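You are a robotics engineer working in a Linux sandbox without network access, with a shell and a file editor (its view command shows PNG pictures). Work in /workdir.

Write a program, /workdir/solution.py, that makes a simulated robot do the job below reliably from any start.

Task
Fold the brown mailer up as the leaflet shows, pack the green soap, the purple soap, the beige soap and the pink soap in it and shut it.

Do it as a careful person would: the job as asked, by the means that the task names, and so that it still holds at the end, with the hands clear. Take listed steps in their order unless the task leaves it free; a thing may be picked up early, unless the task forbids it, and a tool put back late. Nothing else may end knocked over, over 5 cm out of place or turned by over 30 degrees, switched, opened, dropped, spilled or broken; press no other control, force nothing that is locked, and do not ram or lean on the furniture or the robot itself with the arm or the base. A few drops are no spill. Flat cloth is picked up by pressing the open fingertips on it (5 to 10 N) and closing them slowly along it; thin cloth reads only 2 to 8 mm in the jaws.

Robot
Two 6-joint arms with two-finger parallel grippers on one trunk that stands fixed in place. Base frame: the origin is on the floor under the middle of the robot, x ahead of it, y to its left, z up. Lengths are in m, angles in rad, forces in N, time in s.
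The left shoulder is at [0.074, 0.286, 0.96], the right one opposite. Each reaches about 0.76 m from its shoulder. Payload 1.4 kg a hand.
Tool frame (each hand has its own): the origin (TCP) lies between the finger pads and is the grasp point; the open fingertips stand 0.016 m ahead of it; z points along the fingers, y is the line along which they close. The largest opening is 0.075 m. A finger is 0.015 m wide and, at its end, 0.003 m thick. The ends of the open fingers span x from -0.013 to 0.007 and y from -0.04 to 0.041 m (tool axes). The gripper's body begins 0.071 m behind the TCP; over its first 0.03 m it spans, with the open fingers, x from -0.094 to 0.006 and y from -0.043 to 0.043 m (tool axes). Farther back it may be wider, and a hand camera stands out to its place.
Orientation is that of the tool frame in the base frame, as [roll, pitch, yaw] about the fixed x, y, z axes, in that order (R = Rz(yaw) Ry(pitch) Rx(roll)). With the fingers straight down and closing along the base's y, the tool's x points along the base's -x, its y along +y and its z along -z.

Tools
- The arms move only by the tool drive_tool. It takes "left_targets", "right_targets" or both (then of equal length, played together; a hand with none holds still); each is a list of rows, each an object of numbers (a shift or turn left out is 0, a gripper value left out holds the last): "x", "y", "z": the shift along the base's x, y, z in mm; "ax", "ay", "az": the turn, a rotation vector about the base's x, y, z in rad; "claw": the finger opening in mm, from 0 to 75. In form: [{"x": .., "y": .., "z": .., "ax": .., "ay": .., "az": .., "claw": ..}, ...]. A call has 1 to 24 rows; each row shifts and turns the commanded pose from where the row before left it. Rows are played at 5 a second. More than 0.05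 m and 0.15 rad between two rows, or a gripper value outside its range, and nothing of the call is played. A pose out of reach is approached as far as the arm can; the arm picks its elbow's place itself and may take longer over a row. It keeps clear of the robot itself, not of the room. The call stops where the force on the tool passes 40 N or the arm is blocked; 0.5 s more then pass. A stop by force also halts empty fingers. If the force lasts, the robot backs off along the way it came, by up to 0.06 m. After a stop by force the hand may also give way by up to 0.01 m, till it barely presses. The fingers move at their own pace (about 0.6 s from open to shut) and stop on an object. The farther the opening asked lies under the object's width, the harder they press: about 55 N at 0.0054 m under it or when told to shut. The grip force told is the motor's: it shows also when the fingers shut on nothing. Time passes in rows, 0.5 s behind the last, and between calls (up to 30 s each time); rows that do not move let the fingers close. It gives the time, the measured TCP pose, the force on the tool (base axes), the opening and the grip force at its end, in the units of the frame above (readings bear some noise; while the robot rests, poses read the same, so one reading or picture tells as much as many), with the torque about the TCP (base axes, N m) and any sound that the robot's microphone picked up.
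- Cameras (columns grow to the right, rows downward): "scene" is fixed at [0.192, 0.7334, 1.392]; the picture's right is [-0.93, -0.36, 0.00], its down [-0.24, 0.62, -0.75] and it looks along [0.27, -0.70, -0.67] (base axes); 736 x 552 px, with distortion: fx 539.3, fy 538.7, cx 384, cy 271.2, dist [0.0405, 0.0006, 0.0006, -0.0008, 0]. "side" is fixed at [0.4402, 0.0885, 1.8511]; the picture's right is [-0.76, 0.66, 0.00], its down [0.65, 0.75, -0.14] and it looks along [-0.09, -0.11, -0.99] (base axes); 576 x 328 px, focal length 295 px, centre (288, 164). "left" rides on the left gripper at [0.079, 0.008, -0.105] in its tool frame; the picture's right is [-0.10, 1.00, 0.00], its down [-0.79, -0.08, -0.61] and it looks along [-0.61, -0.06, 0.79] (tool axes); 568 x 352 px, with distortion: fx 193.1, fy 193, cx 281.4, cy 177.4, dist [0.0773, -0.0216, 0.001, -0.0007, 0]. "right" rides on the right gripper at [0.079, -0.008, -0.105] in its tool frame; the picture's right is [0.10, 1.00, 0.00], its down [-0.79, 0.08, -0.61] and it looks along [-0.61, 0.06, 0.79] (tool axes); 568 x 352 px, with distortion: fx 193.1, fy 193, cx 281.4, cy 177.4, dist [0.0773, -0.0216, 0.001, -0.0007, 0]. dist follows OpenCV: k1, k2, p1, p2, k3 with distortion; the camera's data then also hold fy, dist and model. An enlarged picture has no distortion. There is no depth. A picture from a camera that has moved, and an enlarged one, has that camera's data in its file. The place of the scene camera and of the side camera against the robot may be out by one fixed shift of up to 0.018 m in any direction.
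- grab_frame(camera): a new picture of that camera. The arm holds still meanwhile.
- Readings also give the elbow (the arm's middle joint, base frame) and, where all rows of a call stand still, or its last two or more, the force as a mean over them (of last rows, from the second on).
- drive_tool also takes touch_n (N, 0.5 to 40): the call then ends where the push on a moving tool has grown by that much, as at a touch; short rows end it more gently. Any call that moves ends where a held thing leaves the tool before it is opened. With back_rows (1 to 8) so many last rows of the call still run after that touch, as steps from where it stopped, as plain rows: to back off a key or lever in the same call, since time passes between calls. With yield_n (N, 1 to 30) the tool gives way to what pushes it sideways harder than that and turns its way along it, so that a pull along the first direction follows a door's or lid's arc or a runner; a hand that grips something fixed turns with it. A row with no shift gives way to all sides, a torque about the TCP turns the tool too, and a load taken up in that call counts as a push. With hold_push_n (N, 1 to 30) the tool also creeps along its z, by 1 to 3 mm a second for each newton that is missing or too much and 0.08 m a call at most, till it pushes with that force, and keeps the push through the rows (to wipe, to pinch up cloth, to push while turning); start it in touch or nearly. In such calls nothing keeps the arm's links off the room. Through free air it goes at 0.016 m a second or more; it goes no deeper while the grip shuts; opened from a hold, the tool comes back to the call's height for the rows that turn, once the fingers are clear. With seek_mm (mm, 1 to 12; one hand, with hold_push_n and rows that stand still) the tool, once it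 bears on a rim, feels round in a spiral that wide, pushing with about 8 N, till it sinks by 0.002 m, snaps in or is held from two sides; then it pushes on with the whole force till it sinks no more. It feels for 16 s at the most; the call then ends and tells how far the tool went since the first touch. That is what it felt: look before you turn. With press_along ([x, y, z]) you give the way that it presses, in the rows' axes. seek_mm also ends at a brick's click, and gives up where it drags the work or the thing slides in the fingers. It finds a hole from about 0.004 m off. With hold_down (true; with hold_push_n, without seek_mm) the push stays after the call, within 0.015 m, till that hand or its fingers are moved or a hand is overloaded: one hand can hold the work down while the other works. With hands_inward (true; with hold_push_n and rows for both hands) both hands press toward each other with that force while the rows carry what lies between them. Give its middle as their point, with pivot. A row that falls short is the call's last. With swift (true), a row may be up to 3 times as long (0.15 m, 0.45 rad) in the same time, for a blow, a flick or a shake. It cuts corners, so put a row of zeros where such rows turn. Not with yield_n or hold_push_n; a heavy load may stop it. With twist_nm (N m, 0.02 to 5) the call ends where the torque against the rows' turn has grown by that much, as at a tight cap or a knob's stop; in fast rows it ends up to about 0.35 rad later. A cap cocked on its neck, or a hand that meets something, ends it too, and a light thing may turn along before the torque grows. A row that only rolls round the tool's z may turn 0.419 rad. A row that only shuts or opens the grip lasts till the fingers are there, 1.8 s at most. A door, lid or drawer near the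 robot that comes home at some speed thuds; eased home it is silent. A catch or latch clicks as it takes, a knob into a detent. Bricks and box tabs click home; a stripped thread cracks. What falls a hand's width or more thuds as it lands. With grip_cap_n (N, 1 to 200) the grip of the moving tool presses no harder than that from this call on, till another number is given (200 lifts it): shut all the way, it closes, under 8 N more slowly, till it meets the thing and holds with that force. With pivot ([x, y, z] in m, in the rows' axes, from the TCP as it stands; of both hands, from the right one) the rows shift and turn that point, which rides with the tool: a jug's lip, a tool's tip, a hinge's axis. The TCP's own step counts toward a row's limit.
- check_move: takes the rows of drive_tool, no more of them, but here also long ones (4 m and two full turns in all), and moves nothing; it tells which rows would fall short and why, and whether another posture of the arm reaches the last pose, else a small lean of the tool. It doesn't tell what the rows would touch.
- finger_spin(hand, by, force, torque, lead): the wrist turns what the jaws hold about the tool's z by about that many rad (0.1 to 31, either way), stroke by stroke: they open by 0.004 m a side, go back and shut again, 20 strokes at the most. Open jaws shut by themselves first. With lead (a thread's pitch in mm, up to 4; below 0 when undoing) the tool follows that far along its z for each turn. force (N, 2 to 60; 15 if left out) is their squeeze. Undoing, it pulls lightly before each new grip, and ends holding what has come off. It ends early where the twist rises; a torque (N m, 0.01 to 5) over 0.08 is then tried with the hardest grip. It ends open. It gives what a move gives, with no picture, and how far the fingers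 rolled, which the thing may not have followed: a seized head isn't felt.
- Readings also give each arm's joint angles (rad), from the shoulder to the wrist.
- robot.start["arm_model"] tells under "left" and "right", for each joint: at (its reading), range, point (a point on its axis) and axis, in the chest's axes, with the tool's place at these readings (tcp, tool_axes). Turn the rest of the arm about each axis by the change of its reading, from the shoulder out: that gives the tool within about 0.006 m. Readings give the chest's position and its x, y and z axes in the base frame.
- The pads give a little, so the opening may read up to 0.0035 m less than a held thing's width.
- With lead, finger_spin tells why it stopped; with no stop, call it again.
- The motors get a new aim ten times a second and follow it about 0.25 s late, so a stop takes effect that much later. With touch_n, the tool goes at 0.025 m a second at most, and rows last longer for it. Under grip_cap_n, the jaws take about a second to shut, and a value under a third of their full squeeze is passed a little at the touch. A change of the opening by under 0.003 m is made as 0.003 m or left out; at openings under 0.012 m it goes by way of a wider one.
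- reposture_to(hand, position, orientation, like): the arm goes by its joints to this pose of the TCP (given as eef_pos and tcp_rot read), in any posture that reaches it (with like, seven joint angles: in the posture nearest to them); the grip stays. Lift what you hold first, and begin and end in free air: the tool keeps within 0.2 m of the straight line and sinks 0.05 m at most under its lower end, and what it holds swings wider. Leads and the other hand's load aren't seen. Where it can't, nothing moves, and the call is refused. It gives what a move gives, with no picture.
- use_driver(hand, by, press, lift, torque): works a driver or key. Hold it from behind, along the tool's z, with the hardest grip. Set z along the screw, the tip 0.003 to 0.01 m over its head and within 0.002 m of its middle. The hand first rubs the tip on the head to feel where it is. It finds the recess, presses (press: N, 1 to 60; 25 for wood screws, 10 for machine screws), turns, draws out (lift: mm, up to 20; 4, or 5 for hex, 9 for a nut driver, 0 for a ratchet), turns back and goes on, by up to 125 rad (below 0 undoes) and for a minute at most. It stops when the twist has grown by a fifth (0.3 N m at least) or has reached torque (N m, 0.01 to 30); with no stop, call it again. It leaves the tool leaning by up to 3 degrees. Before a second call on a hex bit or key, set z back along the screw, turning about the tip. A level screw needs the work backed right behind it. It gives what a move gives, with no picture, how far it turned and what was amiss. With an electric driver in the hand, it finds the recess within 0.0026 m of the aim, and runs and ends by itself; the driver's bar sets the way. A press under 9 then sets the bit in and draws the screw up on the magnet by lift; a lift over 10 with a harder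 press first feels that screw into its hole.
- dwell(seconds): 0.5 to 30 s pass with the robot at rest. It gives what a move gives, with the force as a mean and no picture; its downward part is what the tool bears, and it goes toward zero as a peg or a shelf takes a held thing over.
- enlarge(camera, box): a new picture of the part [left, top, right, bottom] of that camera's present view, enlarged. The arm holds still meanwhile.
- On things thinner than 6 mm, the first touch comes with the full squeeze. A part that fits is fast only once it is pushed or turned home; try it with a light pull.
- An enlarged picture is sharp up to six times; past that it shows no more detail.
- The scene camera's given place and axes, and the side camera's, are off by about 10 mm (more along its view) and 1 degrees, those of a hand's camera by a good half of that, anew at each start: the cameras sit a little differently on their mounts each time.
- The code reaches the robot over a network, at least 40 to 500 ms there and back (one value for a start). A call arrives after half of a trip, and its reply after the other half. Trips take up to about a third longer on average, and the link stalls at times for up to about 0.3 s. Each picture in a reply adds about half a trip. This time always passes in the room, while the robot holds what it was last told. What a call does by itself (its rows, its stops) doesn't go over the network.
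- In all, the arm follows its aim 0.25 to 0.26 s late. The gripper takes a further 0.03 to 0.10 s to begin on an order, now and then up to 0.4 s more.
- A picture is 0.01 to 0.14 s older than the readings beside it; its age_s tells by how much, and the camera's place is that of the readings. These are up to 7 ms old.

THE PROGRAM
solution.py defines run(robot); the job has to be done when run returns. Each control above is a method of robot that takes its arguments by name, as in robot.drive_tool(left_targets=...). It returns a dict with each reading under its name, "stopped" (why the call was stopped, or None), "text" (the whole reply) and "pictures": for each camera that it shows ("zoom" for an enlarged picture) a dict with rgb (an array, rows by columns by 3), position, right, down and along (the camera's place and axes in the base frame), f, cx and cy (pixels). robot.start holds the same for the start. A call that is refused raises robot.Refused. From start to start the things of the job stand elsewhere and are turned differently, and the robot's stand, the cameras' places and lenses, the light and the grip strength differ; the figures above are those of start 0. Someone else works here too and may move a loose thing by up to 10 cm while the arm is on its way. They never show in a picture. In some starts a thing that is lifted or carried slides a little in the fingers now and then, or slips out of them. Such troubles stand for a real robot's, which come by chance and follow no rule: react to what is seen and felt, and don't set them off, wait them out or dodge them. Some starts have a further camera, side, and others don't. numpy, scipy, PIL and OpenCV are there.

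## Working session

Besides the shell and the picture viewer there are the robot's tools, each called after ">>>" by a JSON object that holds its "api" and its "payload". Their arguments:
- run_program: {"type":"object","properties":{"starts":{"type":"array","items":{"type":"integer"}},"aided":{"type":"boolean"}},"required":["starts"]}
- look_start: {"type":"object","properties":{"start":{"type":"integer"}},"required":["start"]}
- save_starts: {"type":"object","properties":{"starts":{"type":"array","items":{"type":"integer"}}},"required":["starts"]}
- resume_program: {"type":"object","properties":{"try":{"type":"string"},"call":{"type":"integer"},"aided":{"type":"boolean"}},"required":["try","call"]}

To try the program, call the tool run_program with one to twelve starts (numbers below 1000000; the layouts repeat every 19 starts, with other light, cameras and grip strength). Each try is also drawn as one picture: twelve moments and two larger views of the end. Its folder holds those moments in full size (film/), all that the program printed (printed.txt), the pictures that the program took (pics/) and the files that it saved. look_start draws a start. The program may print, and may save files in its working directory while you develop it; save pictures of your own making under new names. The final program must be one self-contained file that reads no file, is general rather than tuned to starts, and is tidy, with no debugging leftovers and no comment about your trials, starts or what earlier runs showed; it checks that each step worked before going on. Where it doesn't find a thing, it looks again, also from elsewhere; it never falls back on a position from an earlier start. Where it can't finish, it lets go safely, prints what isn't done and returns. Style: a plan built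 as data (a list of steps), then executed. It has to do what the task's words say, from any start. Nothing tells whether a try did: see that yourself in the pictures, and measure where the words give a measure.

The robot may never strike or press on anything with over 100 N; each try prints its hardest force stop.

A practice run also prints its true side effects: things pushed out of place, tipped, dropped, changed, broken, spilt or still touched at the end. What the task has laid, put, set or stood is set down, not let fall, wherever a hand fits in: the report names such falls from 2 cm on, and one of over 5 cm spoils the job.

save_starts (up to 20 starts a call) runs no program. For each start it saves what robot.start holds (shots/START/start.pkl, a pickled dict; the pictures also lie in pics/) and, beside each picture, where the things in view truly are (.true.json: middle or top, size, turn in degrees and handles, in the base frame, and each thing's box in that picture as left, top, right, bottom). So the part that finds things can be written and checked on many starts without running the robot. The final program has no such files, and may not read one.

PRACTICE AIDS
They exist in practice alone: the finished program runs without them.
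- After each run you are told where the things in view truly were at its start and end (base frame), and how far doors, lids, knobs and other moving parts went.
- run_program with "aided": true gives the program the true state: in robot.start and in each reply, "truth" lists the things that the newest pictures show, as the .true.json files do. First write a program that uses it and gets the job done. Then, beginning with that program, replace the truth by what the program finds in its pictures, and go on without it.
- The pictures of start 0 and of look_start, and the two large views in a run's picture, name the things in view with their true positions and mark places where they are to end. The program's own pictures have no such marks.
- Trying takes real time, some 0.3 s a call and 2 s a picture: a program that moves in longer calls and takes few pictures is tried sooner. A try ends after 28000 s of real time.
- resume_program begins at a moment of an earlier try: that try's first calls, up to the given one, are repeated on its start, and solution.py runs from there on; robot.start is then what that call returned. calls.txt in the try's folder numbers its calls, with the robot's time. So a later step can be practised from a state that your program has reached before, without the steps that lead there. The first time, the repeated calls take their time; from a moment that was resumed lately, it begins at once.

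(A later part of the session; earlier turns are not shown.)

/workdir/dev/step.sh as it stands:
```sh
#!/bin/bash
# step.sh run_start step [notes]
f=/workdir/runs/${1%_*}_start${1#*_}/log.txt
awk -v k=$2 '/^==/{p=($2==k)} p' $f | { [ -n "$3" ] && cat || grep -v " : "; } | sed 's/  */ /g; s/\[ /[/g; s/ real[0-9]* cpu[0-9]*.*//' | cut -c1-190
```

View /tmp/m.png

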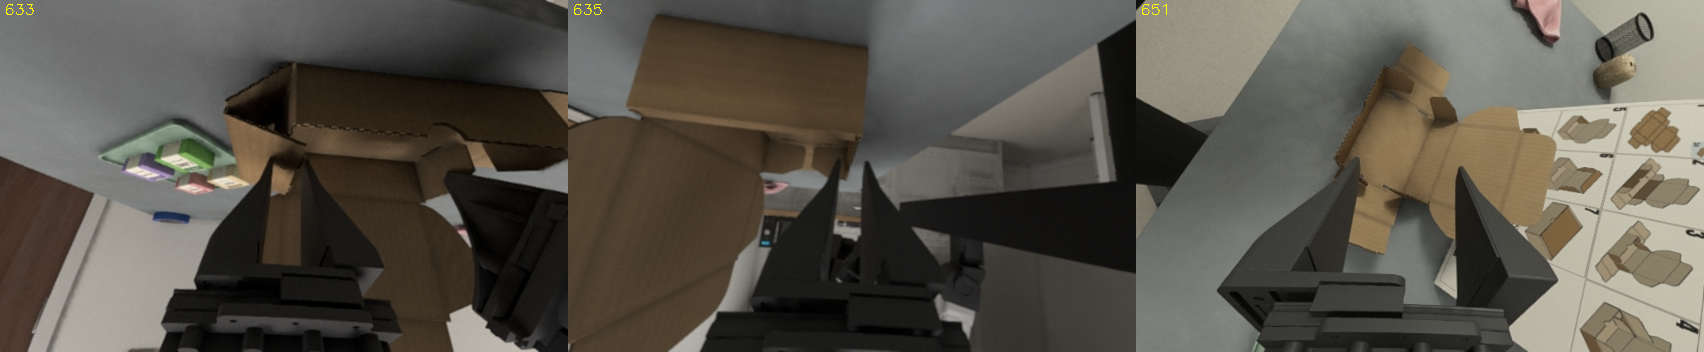

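```bash
cd /workdir; for s in 2; do for k in 8 9 10 11; do dev/step.sh 072_$s $k; done; done | cut -c1-170
```

```text
== 8 s13 c424 t709
 c424 bend at[408 56 -85] r s2.7 z[-6 0 -8] x[0 -10 0] | hold l s3.0 z[1 1 -10] x[-10 0 -1]
 c427 look l 0.89 d1.3
 c434 look r 0.96 d2.6 lfe=75(79)
 c444 . set miss[-1. -1.9 -2.4] tip[190.5 -10.6 9. ] w0.0 g46 F[-2 0 -3] row=0(4) rwtT=-0(3) M(402,62,0,-84,0)
 c461 . bent holder[-8.3 4.2 0. ] tip[86. -15.7 95.7] w0.0 g46 F[2 0 2] rfe=72(88) row=44(74) rwtT=-0(22) riw=0(10) lfe=73(79)
 c475 survey 0.94 d10.5 rfe=72(83) row=47(38) rwtT=-0(13) riw=0(4)
== 9 s14 c475 t785
 c475 carry at[402 62 -84] r s3.0 z[-1 0 -10] x[10 0 -1] 
 c478 look r 0.89 d0.5 bw=41(40)
 c486 . carried miss[-2. -1.6 0.2] tip[34.4 -18.9 28.8] w2.0 g60 F[0 1 -6] bw=41(37) M(441,61,0,-83,0)
 c494 survey 0.82 d0.3
 c497 survey 0.81 d3.0 bw=37 row=43(36)
 c497 roll at[438 60 -84] r s2.9 z[0 6 -8] x[0 -8 -6] | hold l s1.4 z[1 0 -10] x[-1 -10 0]
 c500 look l 0.92 d2.3
 c512 . twisted tip[-88.5 31.3 24.3] w1.5 g60 F[-2 -7 2] bw=92(90) rbe=82(86) M(445,63,0,-85,0)
 c514 survey 0.95 d3.2
 c516 look r 0.43 d0.2
 c521 . roll tip[70.5 -15.4 11.5] w22.3 g10 F[-2 2 -13] rbe=82(90) rfe=72(90) row=45(90) rwtT=42(96) riw=49(65) lbe=82(83) M(445,68,0,-85,0)
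 c524 . squeezed tip[82.2 -12.7 12.7] w7.0 g47 F[2 0 5] rwtT=42(72) riw=49(108)
 c527 . eased tip[86. -17.5 3.5] w12.5 g2 F[6 -1 -7] rwtT=42(81) riw=49(99) M(445,64,0,-84,0)
 c530 . squeezed tip[87.7 -15.4 6. ] w7.1 g43 F[1 0 7]
 c533 . eased tip[91. -17.2 3.7] w12.7 g3 F[8 0 -10] lbe=82(80) M(445,60,0,-84,0)
 c536 . squeezed tip[92.5 -14.9 6.4] w7.1 g47 F[0 -1 6]
 c539 . eased tip[98.5 -18. 2.1] w12.9 g4 F[10 0 -14] M(445,54,0,-83,0)
 c542 . squeezed tip[95.2 -16.4 7.4] w7.1 g49 F[0 -1 9]
 c545 . eased tip[108.6 -21.2 1.9] w13.2 g5 F[13 0 -14] lbe=82(76) M(442,44,0,-82,0)
 c555 survey 0.91 d16.0 bw=87 lid=-5(-0) rbe=90(90) rfe=89(89) row=90(90) rwtT=83(83) riw=96(96) M(439,49,0,-86,0)
== 9 s15 c555 t918
 c555 roll at[438 47 -86] r s3.0 z[0 4 -9] x[0 -9 -4] | hold l s2.6 z[7 1 -7] x[-7 1 -7]
 c558 look l 0.47 d0.1 lbe=81(80)
 c566 look r 0.96 d0.7 lbe=78(80)
 c570 . roll tip[81.8 -19.3 27.5] w22.4 g0 F[-2 2 -6]
 !! c571 heard: click, click
 c573 . squeezed tip[82.9 -19.4 26.9] w7.3 g46 F[0 1 -5]
 c576 . eased tip[87.6 -20.1 26.8] w12.7 g2 F[7 -2 2] rwtT=83(86)
 c586 survey 0.95 d11.0 lid=-2(-0) rwtT=87(86) riw=101(95) M(449,45,0,-84,0)
== 10 s16 c586 t970
 c586 bend at[447 44 -84] l s3.4 z[7 3 -7] x[4 -9 0] | hold r s2.9 z[-5 0 -9] x[9 0 -5]
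 c589 look r 0.74 d4.6 fw=90(87) bw=90(86) tf=3 rwtT=84(86) riw=96(95)
 c596 look l 0.67 d0.2
 c607 . set miss[-1. -0.3 -2. ] tip[-188.4 -45.5 10.1] w0.0 g46 F[3 0 -3] fw=90(91) low=1(9) lwtT=1(5) liw=0(4) M(444,41,0,-84,0)
 c624 . bent holder[-3.8 -4.7 -0. ] tip[-90.2 -47.9 96.1] w0.0 g46 F[1 0 -2] lbe=79(88) lfe=73(89) low=44(79) lwtT=1(21) liw=0(7)
 c638 survey 0.94 d5.0 tf=-2(0) low=48 lwtT=1(12) liw=0(1)
== 11 s17 c638 t1048
 c638 roll at[442 40 -85] l s2.9 z[0 6 -8] x[0 -8 -6] | hold r s1.7 z[-7 0 -7] x[7 0 -7]
 c641 look r 0.69 d0.1
 c649 look l 0.65 d0.3 low=48(41)
 !! c653 stopped: stopped in row 2 (left hand): the held thing left the tool; the commanded pose is now the measured one
 [('l', array([417.9, 117. , 746.8]), [-0.3, -1.2, 0.9]), ('r', array([391.8, 7.1, 773.2]), [0.4, -1.9, 2.6])]
 !! c654 stopped: stopped (left hand): the held thing left the tool; the commanded pose is now the measured one
 [('l', array([418.2, 117.3, 746.9]), [-0.4, -0.6, 0.5]), ('r', array([391.9, 6.8, 773.5]), [0.0, -0.2, 0.1])]
 c658 . roll tip[-77.5 -18.9 5.2] w22.0 g0 F[1 0 -8] low=48(89) lwtT=42(82) liw=49(84)
 c661 . squeezed tip[-83.4 -18.4 4.2] w7.0 g47 F[-2 -1 10] lwtT=42(76) liw=49(105)
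 c664 . eased tip[-86.4 -19. 4. ] w12.3 g2 F[-4 0 -10] lwtT=42(79) liw=49(101)
 c667 . squeezed tip[-85. -18.4 3.7] w7.1 g46 F[-2 -3 16]
 c670 . eased tip[-87.3 -18.8 4.6] w12.5 g2 F[-6 1 -14]
 c673 . squeezed tip[-84.9 -19.7 3.5] w7.1 g45 F[-2 -1 11]
 c676 . eased tip[-89.9 -20.9 3.4] w12.5 g3 F[-8 0 -14]
 c679 . squeezed tip[-85.4 -20.2 3.2] w7.1 g44 F[0 -1 8]
 c682 . eased tip[-90.6 -19.9 4.6] w12.7 g3 F[-10 0 -16] lwtT=42(82)
 c692 survey 0.96 d5.7 lbe=89 lfe=89 low=91 lwtT=83(83) liw=96 M(440,46,0,-84,0)
== 11 s18 c692 t1131
 c692 roll at[438 44 -84] l s2.7 z[0 6 -8] x[0 -8 -6] | hold r s1.9 z[-7 0 -7] x[7 0 -7]
 c695 look r 0.76 d2.9 lwtT=87
 c703 look l 0.93 d1.8 lwtT=87(83)
 c707 . roll tip[-80.7 12. 30.9] w22.4 g0 F[1 4 -7]
 !! c708 heard: click, click
 c710 . squeezed tip[-82.5 12.2 30.5] w7.1 g49 F[0 3 -5]
 c713 . eased tip[-87.9 9.9 28.6] w12.7 g3 F[-7 -4 2] lwtT=87(86)
 c723 survey 0.84 d1.0 lwtT=84(86)
 c726 survey 0.92 d1.1
```

```bash
cd /workdir; dev/step.sh 072_0 9 | cut -c1-170 | head -50; echo; dev/step.sh 072_5 9 | cut -c1-170 | head -40
```

```text
== 9 s14 c482 t766
 c482 roll at[396 92 -94] r s2.4 z[0 6 -8] x[0 -8 -6] | hold l s1.5 z[2 1 -10] x[-1 -10 -1]
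 c485 look l 0.89 d1.2 bw=40(39)
 c496 . twisted tip[-89.2 31.9 31.1] w1.5 g55 F[-3 -3 -2] bw=92(90) lbe=79(82)
 c498 survey 0.92 d4.3
 c500 look r 0.65 d0.3
 c505 . roll tip[67.4 -0.2 5.9] w22.3 g0 F[-1 1 -10] rbe=81(90) row=45(89) rwtT=42(89) riw=49(76) M(390,99,0,-97,0)
 c508 . squeezed tip[73.8 0.3 5.5] w7.2 g41 F[2 1 8] rwtT=42(72) riw=49(108)
 c511 . eased tip[80. 2.2 8.5] w12.4 g2 F[4 3 -15] M(389,96,0,-96,0)
 c514 . squeezed tip[80. -0.2 7.7] w7.2 g41 F[2 0 6] M(388,93,1,-96,1)
 c517 . eased tip[90.8 -0.7 8.3] w12.6 g4 F[7 1 -16] rwtT=42(75) riw=49(105) M(386,89,0,-97,0)
 c520 . squeezed tip[85.6 -2. 6.9] w7.2 g40 F[1 1 7]
 c523 . eased tip[97.9 0.2 9.3] w12.6 g4 F[10 1 -17] lbe=80(78) M(384,83,0,-96,0)
 c526 . squeezed tip[91.7 -2.2 8.9] w7.0 g47 F[0 0 8]
 c532 . eased tip[94.9 -1.6 6.6] w12.1 g1 F[1 0 0] M(384,80,0,-95,0)
 c542 survey 0.91 d13.4 bw=85 rbe=90(90) rfe=89(90) row=90(90) rwtT=83(74) riw=96(105) M(390,82,0,-92,0)
== 9 s15 c542 t855
 c542 roll at[399 84 -91] r s2.9 z[0 6 -8] x[0 -8 -6] | hold l s2.6 z[7 1 -7] x[-7 1 -7]
 c545 look l 0.68 d0.0
 c553 look r 0.95 d1.8 lbe=76(76)
 c557 . roll tip[79.2 -0.9 31.1] w22.0 g0 F[-1 3 -7]
 c560 . squeezed tip[83.6 -0.3 29.7] w7.3 g43 F[0 1 -2]
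 c563 . eased tip[91.7 -1.9 27. ] w12.9 g3 F[7 -1 -2] M(387,79,0,-92,0)
 c566 . squeezed tip[88.3 -5.1 26.1] w7.2 g44 F[-2 2 -7]
 c569 . eased tip[93.9 -3.3 25.8] w13.0 g4 F[9 -1 -4] rwtT=83(77) M(385,76,0,-93,0)
 c572 . squeezed tip[90.3 -7.3 20.1] w7.2 g44 F[-2 1 -5]
 c575 . eased tip[101.9 -12. 7.4] w13.0 g4 F[11 0 -10] M(380,71,0,-95,0)
 c578 . squeezed tip[93.4 -12.1 7.3] w7.2 g43 F[-1 -3 9]
 c581 . eased tip[101.8 -11.5 9. ] w13.1 g6 F[12 0 -19]
 c591 survey 0.94 d16.0 M(380,74,0,-94,0)
== 9 s16 c591 t925
 c591 roll at[389 77 -93] r s2.2 z[0 7 -7] x[0 -7 -7] | hold l s1.9 z[7 1 -7] x[-7 1 -7]
 c594 look l 0.74 d1.6 rwtT=90(76)
 c602 look r 0.88 d1.2
 c606 . roll tip[82. 10.8 30.1] w21.7 g0 F[-1 4 -6]
 c609 . squeezed tip[83.4 11.5 29.3] w7.3 g42 F[0 2 -2]
 c612 . eased tip[90.6 10.3 27.8] w12.9 g3 F[6 -1 -2]
 c615 . squeezed tip[87. 9. 27.] w7.2 g43 F[-2 4 -7]
 c618 . eased tip[98.4 5.2 23.4] w13.0 g4 F[9 -1 -5] M(375,66,0,-95,0)
 c621 . squeezed tip[92.3 3.5 21.4] w7.2 g45 F[-2 3 -5]
 c624 . eased tip[104.1 -0.1 9.5] w13.0 g4 F[11 0 -10] M(371,62,0,-96,0)
 c627 . squeezed tip[95.4 -0.6 8.8] w7.2 g42 F[-1 -3 6] M(373,64,3,-95,2)
 c633 . eased tip[96.9 -2.5 5.7] w12.2 g1 F[1 1 0] M(371,64,0,-96,0)
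 c643 survey 0.94 d14.8 rwtT=83(74)
== 9 s17 c643 t998
 c643 roll at[380 69 -95] r s1.2 z[0 6 -8] x[0 -8 -6] | hold l s1.3 z[6 1 -8] x[-8 1 -6]
 c646 look l 0.70 d1.2
 c653 look r 0.90 d1.4 M(371,67,1,-95,1)
 c657 . roll tip[81.3 10.5 30.1] w22.2 g0 F[-1 3 -7]
 c660 . squeezed tip[82.8 11.1 28.8] w7.3 g42 F[0 1 -2]

== 9 s12 c458 t922
 c458 carry at[428 110 -87] r s3.0 z[-1 1 -10] x[10 0 -1] 
 c461 look r 0.93 d1.8 rfe=73(81)
 c469 . carried miss[2.4 -2.5 -1.5] tip[73.5 -33.1 27.3] w2.0 g50 F[-1 1 -1] bw=39(36) M(430,108,0,-67,0)
 c477 survey 0.87 d2.1
 c477 roll at[432 109 -67] r s2.9 z[0 6 -8] x[0 -8 -6] | hold l s1.6 z[0 0 -10] x[0 -10 0]
 c480 look l 0.78 d1.1
 c491 . twisted tip[-83.8 28.4 31. ] w1.7 g50 F[0 1 -10] bw=92(91) rbe=85(88)
 c493 survey 0.87 d4.9
 c495 look r 0.78 d1.9
 c500 . roll tip[69.4 -24.5 3.8] w23.8 g9 F[-1 2 -12] rfe=74(90) row=45(90) rwtT=42(89) riw=49(74) lbe=88(90) M(424,113,0,-71,0)
 c503 . squeezed tip[79.2 -19.3 5.8] w7.3 g39 F[3 -1 8] rwtT=42(70) riw=49(110) M(427,113,1,-69,0)
 c506 . eased tip[84.9 -18.9 4.6] w12.5 g2 F[4 -1 -10] rwtT=42(73) riw=49(107)
 c509 . squeezed tip[82.6 -18.7 5.8] w7.3 g37 F[2 -3 11] lbe=88(88) M(427,110,1,-69,1)
 c512 . eased tip[92. -18.4 4.8] w12.9 g4 F[6 1 -13] M(428,105,0,-69,0)
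 c515 . squeezed tip[88.2 -18.1 7.3] w7.3 g24 F[-1 -3 10]
 c518 . eased tip[99.6 -17.1 5.7] w13.2 g4 F[10 0 -13] rwtT=42(76) riw=49(104) lbe=88(84) M(429,98,0,-68,0)
 c521 . squeezed tip[93.7 -19.1 8.3] w7.3 g35 F[-1 -2 9]
 c524 . eased tip[104.3 -19.1 4.1] w13.5 g6 F[12 -1 -14]
 c533 survey 0.98 d17.1 bw=84 rfe=89(90) row=91(90) rwtT=84(76) riw=96(103) M(427,93,0,-67,0)
== 9 s13 c533 t1081
 c533 roll at[427 93 -67] r s2.7 z[0 7 -7] x[0 -7 -7] | hold l s2.7 z[6 1 -8] x[-8 1 -6]
 c536 look l 0.96 d0.4
 c544 look r 0.89 d4.6 lbe=84(83) M(430,95,0,-67,0)
 c548 . roll tip[86.9 10.9 27.6] w21.8 g0 F[-1 4 -6]
 c551 . squeezed tip[83.6 10.2 26.5] w7.3 g40 F[0 2 -3]
 c554 . eased tip[90.9 5.9 22.4] w12.9 g3 F[7 -4 0] M(430,92,0,-68,0)
 c557 . squeezed tip[86.5 6.3 19.6] w7.3 g26 F[-2 4 -4]
 c560 . eased tip[97.2 -3. 5.7] w13.2 g4 F[9 -1 -8] rwtT=83(79) M(429,86,0,-69,0)
 c563 . squeezed tip[90.9 -2.5 6.7] w7.3 g33 F[-1 -5 10]
 c566 . eased tip[99.1 -2.2 5.5] w13.2 g6 F[10 1 -14]
 c569 . squeezed tip[91.7 -2.5 6. ] w7.3 g38 F[0 -5 11]
 c572 . eased tip[101. -2.7 4.5] w13.5 g6 F[12 1 -16]
 c582 survey 0.96 d9.3 rbe=90(90) rwtT=83(76)
== 9 s14 c582 t1176
 c582 roll at[431 85 -68] r s2.3 z[0 6 -8] x[0 -8 -6] | hold l s2.2 z[7 1 -7] x[-7 1 -7]
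 c585 look l 0.76 d2.1
 c592 look r 0.93 d1.8
 c595 . roll tip[85.6 -4.3 25. ] w22.1 g0 F[-1 3 -5]
 c598 . squeezed tip[84. -5.1 24.6] w7.3 g39 F[0 1 -3]
```

```bash
cd /workdir; for s in 0 1 2 5 10 13; do echo "-- $s"; for k in 2 3 4 6 7; do dev/step.sh 072_$s $k | grep -A1 " bent " | grep -o "bent\|survey\| \(fw\|rbe\|lbe\|rfe\|lfe\)=[0-9]*([0-9]*)" | tr -d '\n' | sed 's/bent/ | /g; s/survey/ ->/g'; done; echo; done
```

```text
-- 0
 |  rbe=75(144) -> rbe=80(80) |  lbe=75(142) -> lbe=81(78) |  rfe=71(141) -> rfe=72(78) |  lfe=71(138) -> lfe=74(76)
-- 1
 |  rbe=75(148) -> |  lbe=75(144) -> lbe=80(80) |  rfe=71(139) -> rfe=74(78) |  lfe=71(137) -> lfe=71(76)
-- 2
 |  rbe=75(144) -> rbe=83(81) |  lbe=75(144) -> lbe=81(80) |  rfe=71(145) -> rfe=72(81) |  lfe=71(142) -> lfe=73(79)
-- 5
 |  rbe=75(144) -> rbe=86(84) |  lbe=75(150) -> lbe=86(86) |  rfe=71(141) -> rfe=72(81) |  lfe=71(134) -> lfe=73(76)
-- 10
 |  rbe=75(142) -> rbe=79(79) |  lbe=75(145) -> lbe=81(81) |  rfe=71(142) -> rfe=72(79) |  lfe=71(140) -> lfe=74(78)
-- 13
 |  rbe=75(142) -> rbe=84(82) |  lbe=75(141) -> lbe=80(80) |  rfe=71(139) -> |  lfe=71(137) -> lfe=76(77)
```

```bash
cd /workdir; cat dev/track.py
```

```text
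# ---------------------------------------------------------------- finding the cameras, the hands and the mailer

def edge_search(image, uv, normals, reach, blur, hidden=None):
    """Along each normal, within reach pixels: where the image falls most steeply, and by how much."""
    most = np.ceil(np.max(reach)) + 1
    steps = np.arange(-most, most + 0.1, 0.5 if most < 10 else 1)
    grid = uv[:, None] + steps[:, None] * normals[:, None]
    fall = -np.gradient(sample(cv2.GaussianBlur(image, (0, 0), blur), grid), steps, axis=1) * (blur + 0.6)
    away = steps / np.reshape(reach, (-1, 1))
    fall *= np.where(np.abs(away) <= 1, 1 - 0.4 * away ** 2, 0)
    if hidden is not None:
        fall *= sample(hidden, grid) < 0.1
    return peak(fall, steps)


def picture_normals(view, camera, points, tangents, outward):
    """The points' pixels, and there the unit normals of their edges, on the outward side."""
    uv = view.project(points, camera)
    along = view.project(points + tangents * MM, camera) - uv
    normals = unit(along[:, ::-1] * [1, -1])
    return uv, normals * np.sign((normals * (view.project(points + outward * MM, camera) - uv)).sum(1))[:, None]


def find_mount(nominal, shots):
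    """The hand camera's pose in its tool frame, from the fingers' outlines in pictures at several openings."""
    z = np.r_[np.linspace(-36, 10, 24), 15]
    is_tip = np.tile(z > 14, 2)
    side, z = np.repeat([1, -1], len(z)), np.tile(z, 2)
    thickness = np.interp(z, PAD_Z, PAD_THICKNESS) * np.where(is_tip, 0.5, 1)
    mount, spread = nominal, np.array([0.005, 0.005, 0.01, 0.008, 0.008, 0.008])
    for reach in (22, 14, 8, 5, 4, 3, 3):
        seen = []
        for view, opening in shots:
            points = np.column_stack([6 + 0 * z, side * (opening / MM / 2 + thickness), z]) * MM
            slope = (np.interp(z + 1, PAD_Z, PAD_THICKNESS) - thickness) * side
            uv, normals = picture_normals(view, mount, points, np.column_stack([0 * z, slope, 1 + 0 * z]), side[:, None] * EY)
            normals[is_tip] = unit(uv[is_tip] - view.project(points[is_tip] - [0, 0, 2 * MM], mount))
            darkness = -np.minimum(view.rgb.max(2), 2 * np.median(view.rgb[-25:, 200:360].max(2)) + 60)
            offset, strength = edge_search(darkness, uv, normals, np.where(is_tip, 2 * reach, reach), 0.7)
            good = (strength > 6) & (~is_tip | (reach < 10))
            seen.append((view, points[good], (uv + offset[:, None] * normals)[good], normals[good] * (1 + is_tip[good, None])))

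        def misfit(d):
            off = [((view.project(p, nudge(nominal, d)) - uv) * n).sum(1) / (0.12 * reach) for view, p, uv, n in seen]
            return np.concatenate(off + [d / spread])
        begin = np.r_[(inv(nominal) @ mount)[:3, 3], rotvec((inv(nominal) @ mount)[:3, :3])]
        fit = least_squares(misfit, begin, loss="soft_l1" if reach > 6 else "cauchy", x_scale=0.003)
        mount = nudge(nominal, fit.x)
    return mount, np.sum(np.abs(fit.fun[:-6]) < 2.5) / len(z) / len(shots)


def tints(rgb):
    """For each pixel, how warm and how green its colour is, whatever its brightness."""
    sharp, soft = (np.log(cv2.GaussianBlur(rgb, (0, 0), blur) + 8) for blur in (0.7, 1.3))
    return np.dstack([sharp[..., 0] - sharp[..., 2], soft @ np.float32([-0.5, 1, -0.5])])


class Sight:
    """A hand camera's picture, sorted into card, other things, and what the robot itself may hide."""

    def __init__(self, arm, view, other):
        self.arm, self.q, self.view, self.tints = arm, arm.q + arm.give(arm.q, arm.order), view, tints(view.rgb)
        self.brown = view.rgb[..., 0] - view.rgb[..., 2]
        self.hidden = np.ones_like(self.brown)
        self.hidden[3:-3, 3:-3] = 0
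        own = np.vstack([shape(arm.opening).skin, apply(arm.load.held @ frame(rot(-EZ * arm.load.turn)), SOAP_SKIN) if arm.load else NOTHING])
        points = np.vstack([apply(arm.pose(), own[own[:, 2] > -0.095]), arm_cloud(other, other.pose()[None], other.opening)])
        local = apply(inv(self.camera()), points)
        for uv, depth in zip(view.pixels(local), local[:, 2]):
            if depth > 0.02:
                cv2.circle(self.hidden, (round(uv[0]), round(uv[1])), round(2 + 0.008 * view.focal[0] / depth), 1, -1)
        self.card_tint = self.warmest() if arm.card_tint is None else arm.card_tint
        warmer, greener = np.moveaxis(self.tints - np.float32(self.card_tint), -1, 0)
        self.card = np.clip(1.5 + warmer / 0.28, 0, 1) * (np.abs(greener) < 0.11)

    def warmest(self):
        """The tint of the warm patches on the table, before it is known where the card lies."""
        tint, seen = from_above(self, self.tints)
        tint = tint[seen & (np.abs(MAP[..., :2] - (0.45, 0.15)) < (0.25, 0.4)).all(-1)]
        return np.median(tint[tint[:, 0] >= min(np.quantile(tint[:, 0], 0.2) + 0.33, tint[:, 0].max())], 0)

    def camera(self, errors=None):
        return self.arm.placed(self.q, errors) @ self.arm.mount

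    def silhouette(self, frames, scale, camera=None):
        """The part of the picture, at this scale, that the mailer would fill."""
        local = inv(self.camera() if camera is None else camera) @ frames
        T = local[BLANK.rim_owner]
        points = turned(T[:, :3, :3], BLANK.rim) + T[:, :3, 3]
        mask = np.zeros((self.view.size[::-1] * scale).astype(int), np.uint8)
        for face in (-HALF_CARD, HALF_CARD) if scale > 1 else (0,):
            p = points + face * T[:, :3, 2]
            uv = np.round(((self.view.pixels(p) + 0.5) * scale - 0.5) * 16).astype(np.int32)
            for rim, ahead in zip(np.split(uv, BLANK.rim_ends), np.split(p[:, 2] > 0.015, BLANK.rim_ends)):
                if ahead.sum() > 2:
                    cv2.fillPoly(mask, [rim[ahead]], 1, shift=4)
        return mask

    def gains(self, frames):
        """At half the scale, what it speaks for a model that it covers each pixel."""
        _, blobs = cv2.connectedComponents((self.card > 0.5).astype(np.uint8))
        own = np.isin(blobs, blobs[self.silhouette(frames, 1) > 0])
        gain = (self.card * (1 + 0.8 * own) - 1) * (1 - self.hidden)
        return 4 * cv2.resize(gain.astype(np.float32), None, fx=0.5, fy=0.5, interpolation=cv2.INTER_AREA)


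class Tracker:
    """A Kalman filter over the errors of both arms, the mailer's place and its folds, fed with its silhouettes."""

    MAILER, PLACE, FOLDS = slice(2 * ERRORS, None), slice(2 * ERRORS, 2 * ERRORS + 3), slice(2 * ERRORS + 3, None)

    def __init__(self, arms):
        self.arms = arms
        self.state = np.r_[ERROR_MEAN, ERROR_MEAN, np.zeros(3 + len(BLANK.names))]
        self.cov = np.diag(np.r_[ERROR_SPREAD, ERROR_SPREAD, 0.03, 0.03, 0.1, np.zeros(len(BLANK.names))] ** 2)
        self.slots = {hand: np.arange(ERRORS) + i * ERRORS for i, hand in enumerate(HANDS)}
        self.last = {hand: arm.q for hand, arm in arms.items()}
        self.locked = np.zeros(len(BLANK.names), bool)
        self.adopt(self.state)

    def adopt(self, state):
        self.state, self.place, self.folds = state, state[self.PLACE], state[self.FOLDS]
        for hand, arm in self.arms.items():
            arm.errors = state[self.slots[hand][0]:self.slots[hand][-1] + 1]

    def box(self):
        return on_table(*self.place)

    def frames(self, folds=None):
        return BLANK.frames(self.box(), self.folds if folds is None else folds)

    def doubt(self, slid=0, creases=(), by=8 * DEG):
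        """Allow for the mailer having slid and turned, and for these creases having changed."""
        spread = np.zeros(len(self.state))
        spread[self.PLACE] = slid, slid, 10 * slid
        spread[self.FOLDS][list(creases)] = by
        spread[self.FOLDS][self.locked] = 0
        self.cov = self.cov + np.diag(spread ** 2)

    def pin(self, creases, angles):
        """These creases are known to stand at these angles."""
        slots, self.folds[creases] = self.FOLDS.start + np.array(creases), angles
        self.cov[slots], self.cov[:, slots] = 0, 0

    def age(self, arm):
        """What was left over of an arm's error fades as its posture changes."""
        kept = np.exp(-0.05 - norm(arm.q - self.last[arm.hand]) / 0.6)
        slots, self.last[arm.hand] = self.slots[arm.hand][LEFTOVER], arm.q
        self.state[slots] *= kept
        self.cov[slots] *= kept
        self.cov[:, slots] *= kept
        self.cov[slots, slots] += (1 - kept ** 2) * ERROR_SPREAD[LEFTOVER] ** 2

    def search(self, sights, swung):
        """The state in which the mailer, shifted and with its creases swung, best covers the card in the pictures.
        What is far from what was expected needs the more evidence, the surer that was."""
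        expected, spread = self.state[self.MAILER].copy(), np.sqrt(np.abs(np.diag(self.cov)[self.MAILER]))
        spread = np.maximum(spread, np.r_[5 * MM, 5 * MM, np.full(len(spread) - 2, 2 * DEG)])
        seen = [(sight, sight.camera(), sight.gains(self.frames())) for sight in sights]
        wide, loose = ([], []) if swung is None else ([i for i in swung if not self.locked[i]], np.nonzero(~self.locked)[0])

        @functools.cache
        def worth(x):
            if x[3] and not LEAST_TILT < x[3] < x[3 + BACK] + LEAST_TILT:
                return -np.inf
            frames = BLANK.frames(on_table(*x[:3]), np.array(x[3:]))
            covered = sum(gain[sight.silhouette(frames, 0.5, camera) > 0].sum() for sight, camera, gain in seen)
            return covered - 45 * np.log1p(((x - expected) / spread) ** 2).sum()

        def varied(x, i, values):
            return max((x[:i] + (value,) + x[i + 1:] for value in (x[i], *values)), key=worth)

        def polished(x, step, creases=()):
            for _ in range(4):
                begun = x
                for i in [0, 1, 2, *(3 + crease for crease in creases)]:
                    size = MM if i < 2 else 0.5 * DEG if i == 2 else DEG
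                    x = varied(x, i, x[i] + step * size * np.array([-1, 1, -2, 2, -3, 3] if i < 3 else [-1, 1, -2, 2]))
                if x[:3] == begun[:3]:
                    break
            return x
        beam = [polished(polished(tuple(expected), 16), 6)]
        for _ in wide[:4]:
            swings = {varied(x, 3 + i, np.arange(0, 170, 12) * DEG) for x in beam for i in wide} - set(beam)
            better = {polished(x, 5, wide) for x in sorted(swings, key=worth)[-4:]}
            beam = sorted(better.union(beam), key=worth)[-3:]
        best = np.array(polished(polished(beam[-1], 3, loose), 1.5, loose))
        self.cov = self.cov + np.diag(np.r_[np.zeros(2 * ERRORS), np.minimum(np.abs(best - expected), 3 * spread)] ** 2)
        if not best[3]:
            self.pin([BASE], 0)
        return np.r_[self.state[:2 * ERRORS], best]

    def outline(self, sight):
        """The mailer's outline as the camera should see it: pixels, normals, and how each moves with the state."""
        arm, view, camera, frames = sight.arm, sight.view, sight.camera(), self.frames()
        own = np.tile(np.nonzero(~BLANK.at_root)[0], 2)
        owner = BLANK.owner[own]
        R = frames[owner, :3, :3]
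        points, along = turned(R, BLANK.points[own]) + frames[owner, :3, 3], turned(R, np.cross(BLANK.normals[own], EZ))
        aside = np.cross(along, unit(camera[:3, 3] - points)) * np.repeat([1, -1], len(own) // 2)[:, None]
        broadside, aside = norm(aside), unit(aside)
        faces = R[:, :, 2] * np.sign((R[:, :, 2] * aside).sum(1))[:, None]
        points = points + HALF_CARD * np.where((BLANK.beyond[own] < 0)[:, None], faces, aside)
        uv, normals = picture_normals(view, camera, points, along, aside)
        mask = sight.silhouette(frames, 2).astype(np.float32)
        keep = view.holds(uv) & (sample(sight.hidden, uv) < 0.1) & (broadside > 0.35)
        for beyond in (0.9, 2, 3.5):
            keep &= sample(mask, 2 * (uv + beyond * normals) + 0.5) < 0.5
        points, uv, normals, owner = points[keep], uv[keep], normals[keep], owner[keep]
        slope = np.column_stack([((view.project(points + 1e-5 * e, camera) - uv) * normals).sum(1) / 1e-5 for e in np.eye(3)])
        lines = np.hstack([slope, np.cross(points, slope)])
        H = np.zeros((len(points), len(self.state)))
        for slot, change in zip(self.slots[arm.hand], np.eye(ERRORS) * 1e-5):
            motion = sight.camera(arm.errors + change) @ inv(camera)
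            H[:, slot] = -lines @ np.r_[motion[:3, 3], rotvec(motion[:3, :3])] / 1e-5
        H[:, self.PLACE] = np.column_stack([slope[:, :2], lines @ np.r_[np.cross(self.box()[:3, 3], EZ), EZ]])
        hinges, ways = BLANK.hinges(frames)
        H[:, self.FOLDS] = lines @ np.hstack([np.cross(hinges, ways), ways]).T * BLANK.carries.T[owner]
        return uv, normals, H

    def fit(self, sights, guess):
        """Suit the state to the outlines in the pictures; gives the share of them that is found where it should be."""
        prior, prior_cov = self.state.copy(), self.cov
        self.adopt(guess)
        for most in (20, 12, 8, 5, 3, 3):
            rows = []
            for sight in sights:
                uv, normals, H = self.outline(sight)
                if len(uv):
                    reach = np.minimum(most, 3 + 3 * np.sqrt(np.abs(((H @ prior_cov) * H).sum(1))))
                    image = sight.brown if most < 5 else 20 * sight.card
                    offset, strength = edge_search(image, uv, normals, reach, 0.7 + most / 30, sight.hidden)
                    inner, outer = (sample(sight.card, uv + (offset + k)[:, None] * normals) for k in (-1.5, 3))
                    rows.append((H, offset, reach, (strength > 2.5) & (inner > 0.3) & (outer < 0.5)))
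            if not rows:
                return 0.5
            H, offset, reach, found = map(np.concatenate, zip(*rows))
            wanted, change, noise = offset + H @ (self.state - prior), self.state - prior, 0.2 + reach / 8
            for slack in (3, 2, 1, 1):
                weights = found / (1 + ((wanted - H @ change) / noise / slack) ** 2) ** 2 / (3 * noise) ** 2
                cov = np.linalg.solve(np.eye(len(prior)) + prior_cov @ (H.T * weights) @ H, prior_cov)
                change = cov @ (H.T * weights) @ wanted
            self.adopt(prior + change)
        self.cov = (cov + cov.T) / 2
        return (np.sum(found & (np.abs(wanted - H @ change) < 1.3)) + 5) / (len(found) + 10)

    def update(self, sights, swung=None, least=0.7):
        """Take in pictures, after these creases may have swung; tells whether the mailer was made out in them."""
        for sight in sights:
            self.age(sight.arm)
        state, cov = self.state.copy(), self.cov
        self.share = self.fit(sights, self.search(sights, swung))
        if self.share < least:
            self.adopt(state)
            self.cov = cov
            return False
        if self.folds[BASE] <= LEAST_TILT:
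            self.pin([BASE], 0)
        for sight in sights:
            inside = cv2.erode(sight.silhouette(self.frames(), 1), np.ones((5, 5))) > sight.hidden
            if sight.arm.card_tint is None and inside.sum() > 500:
                sight.arm.card_tint = np.median(sight.tints[inside], 0)
        return True
```

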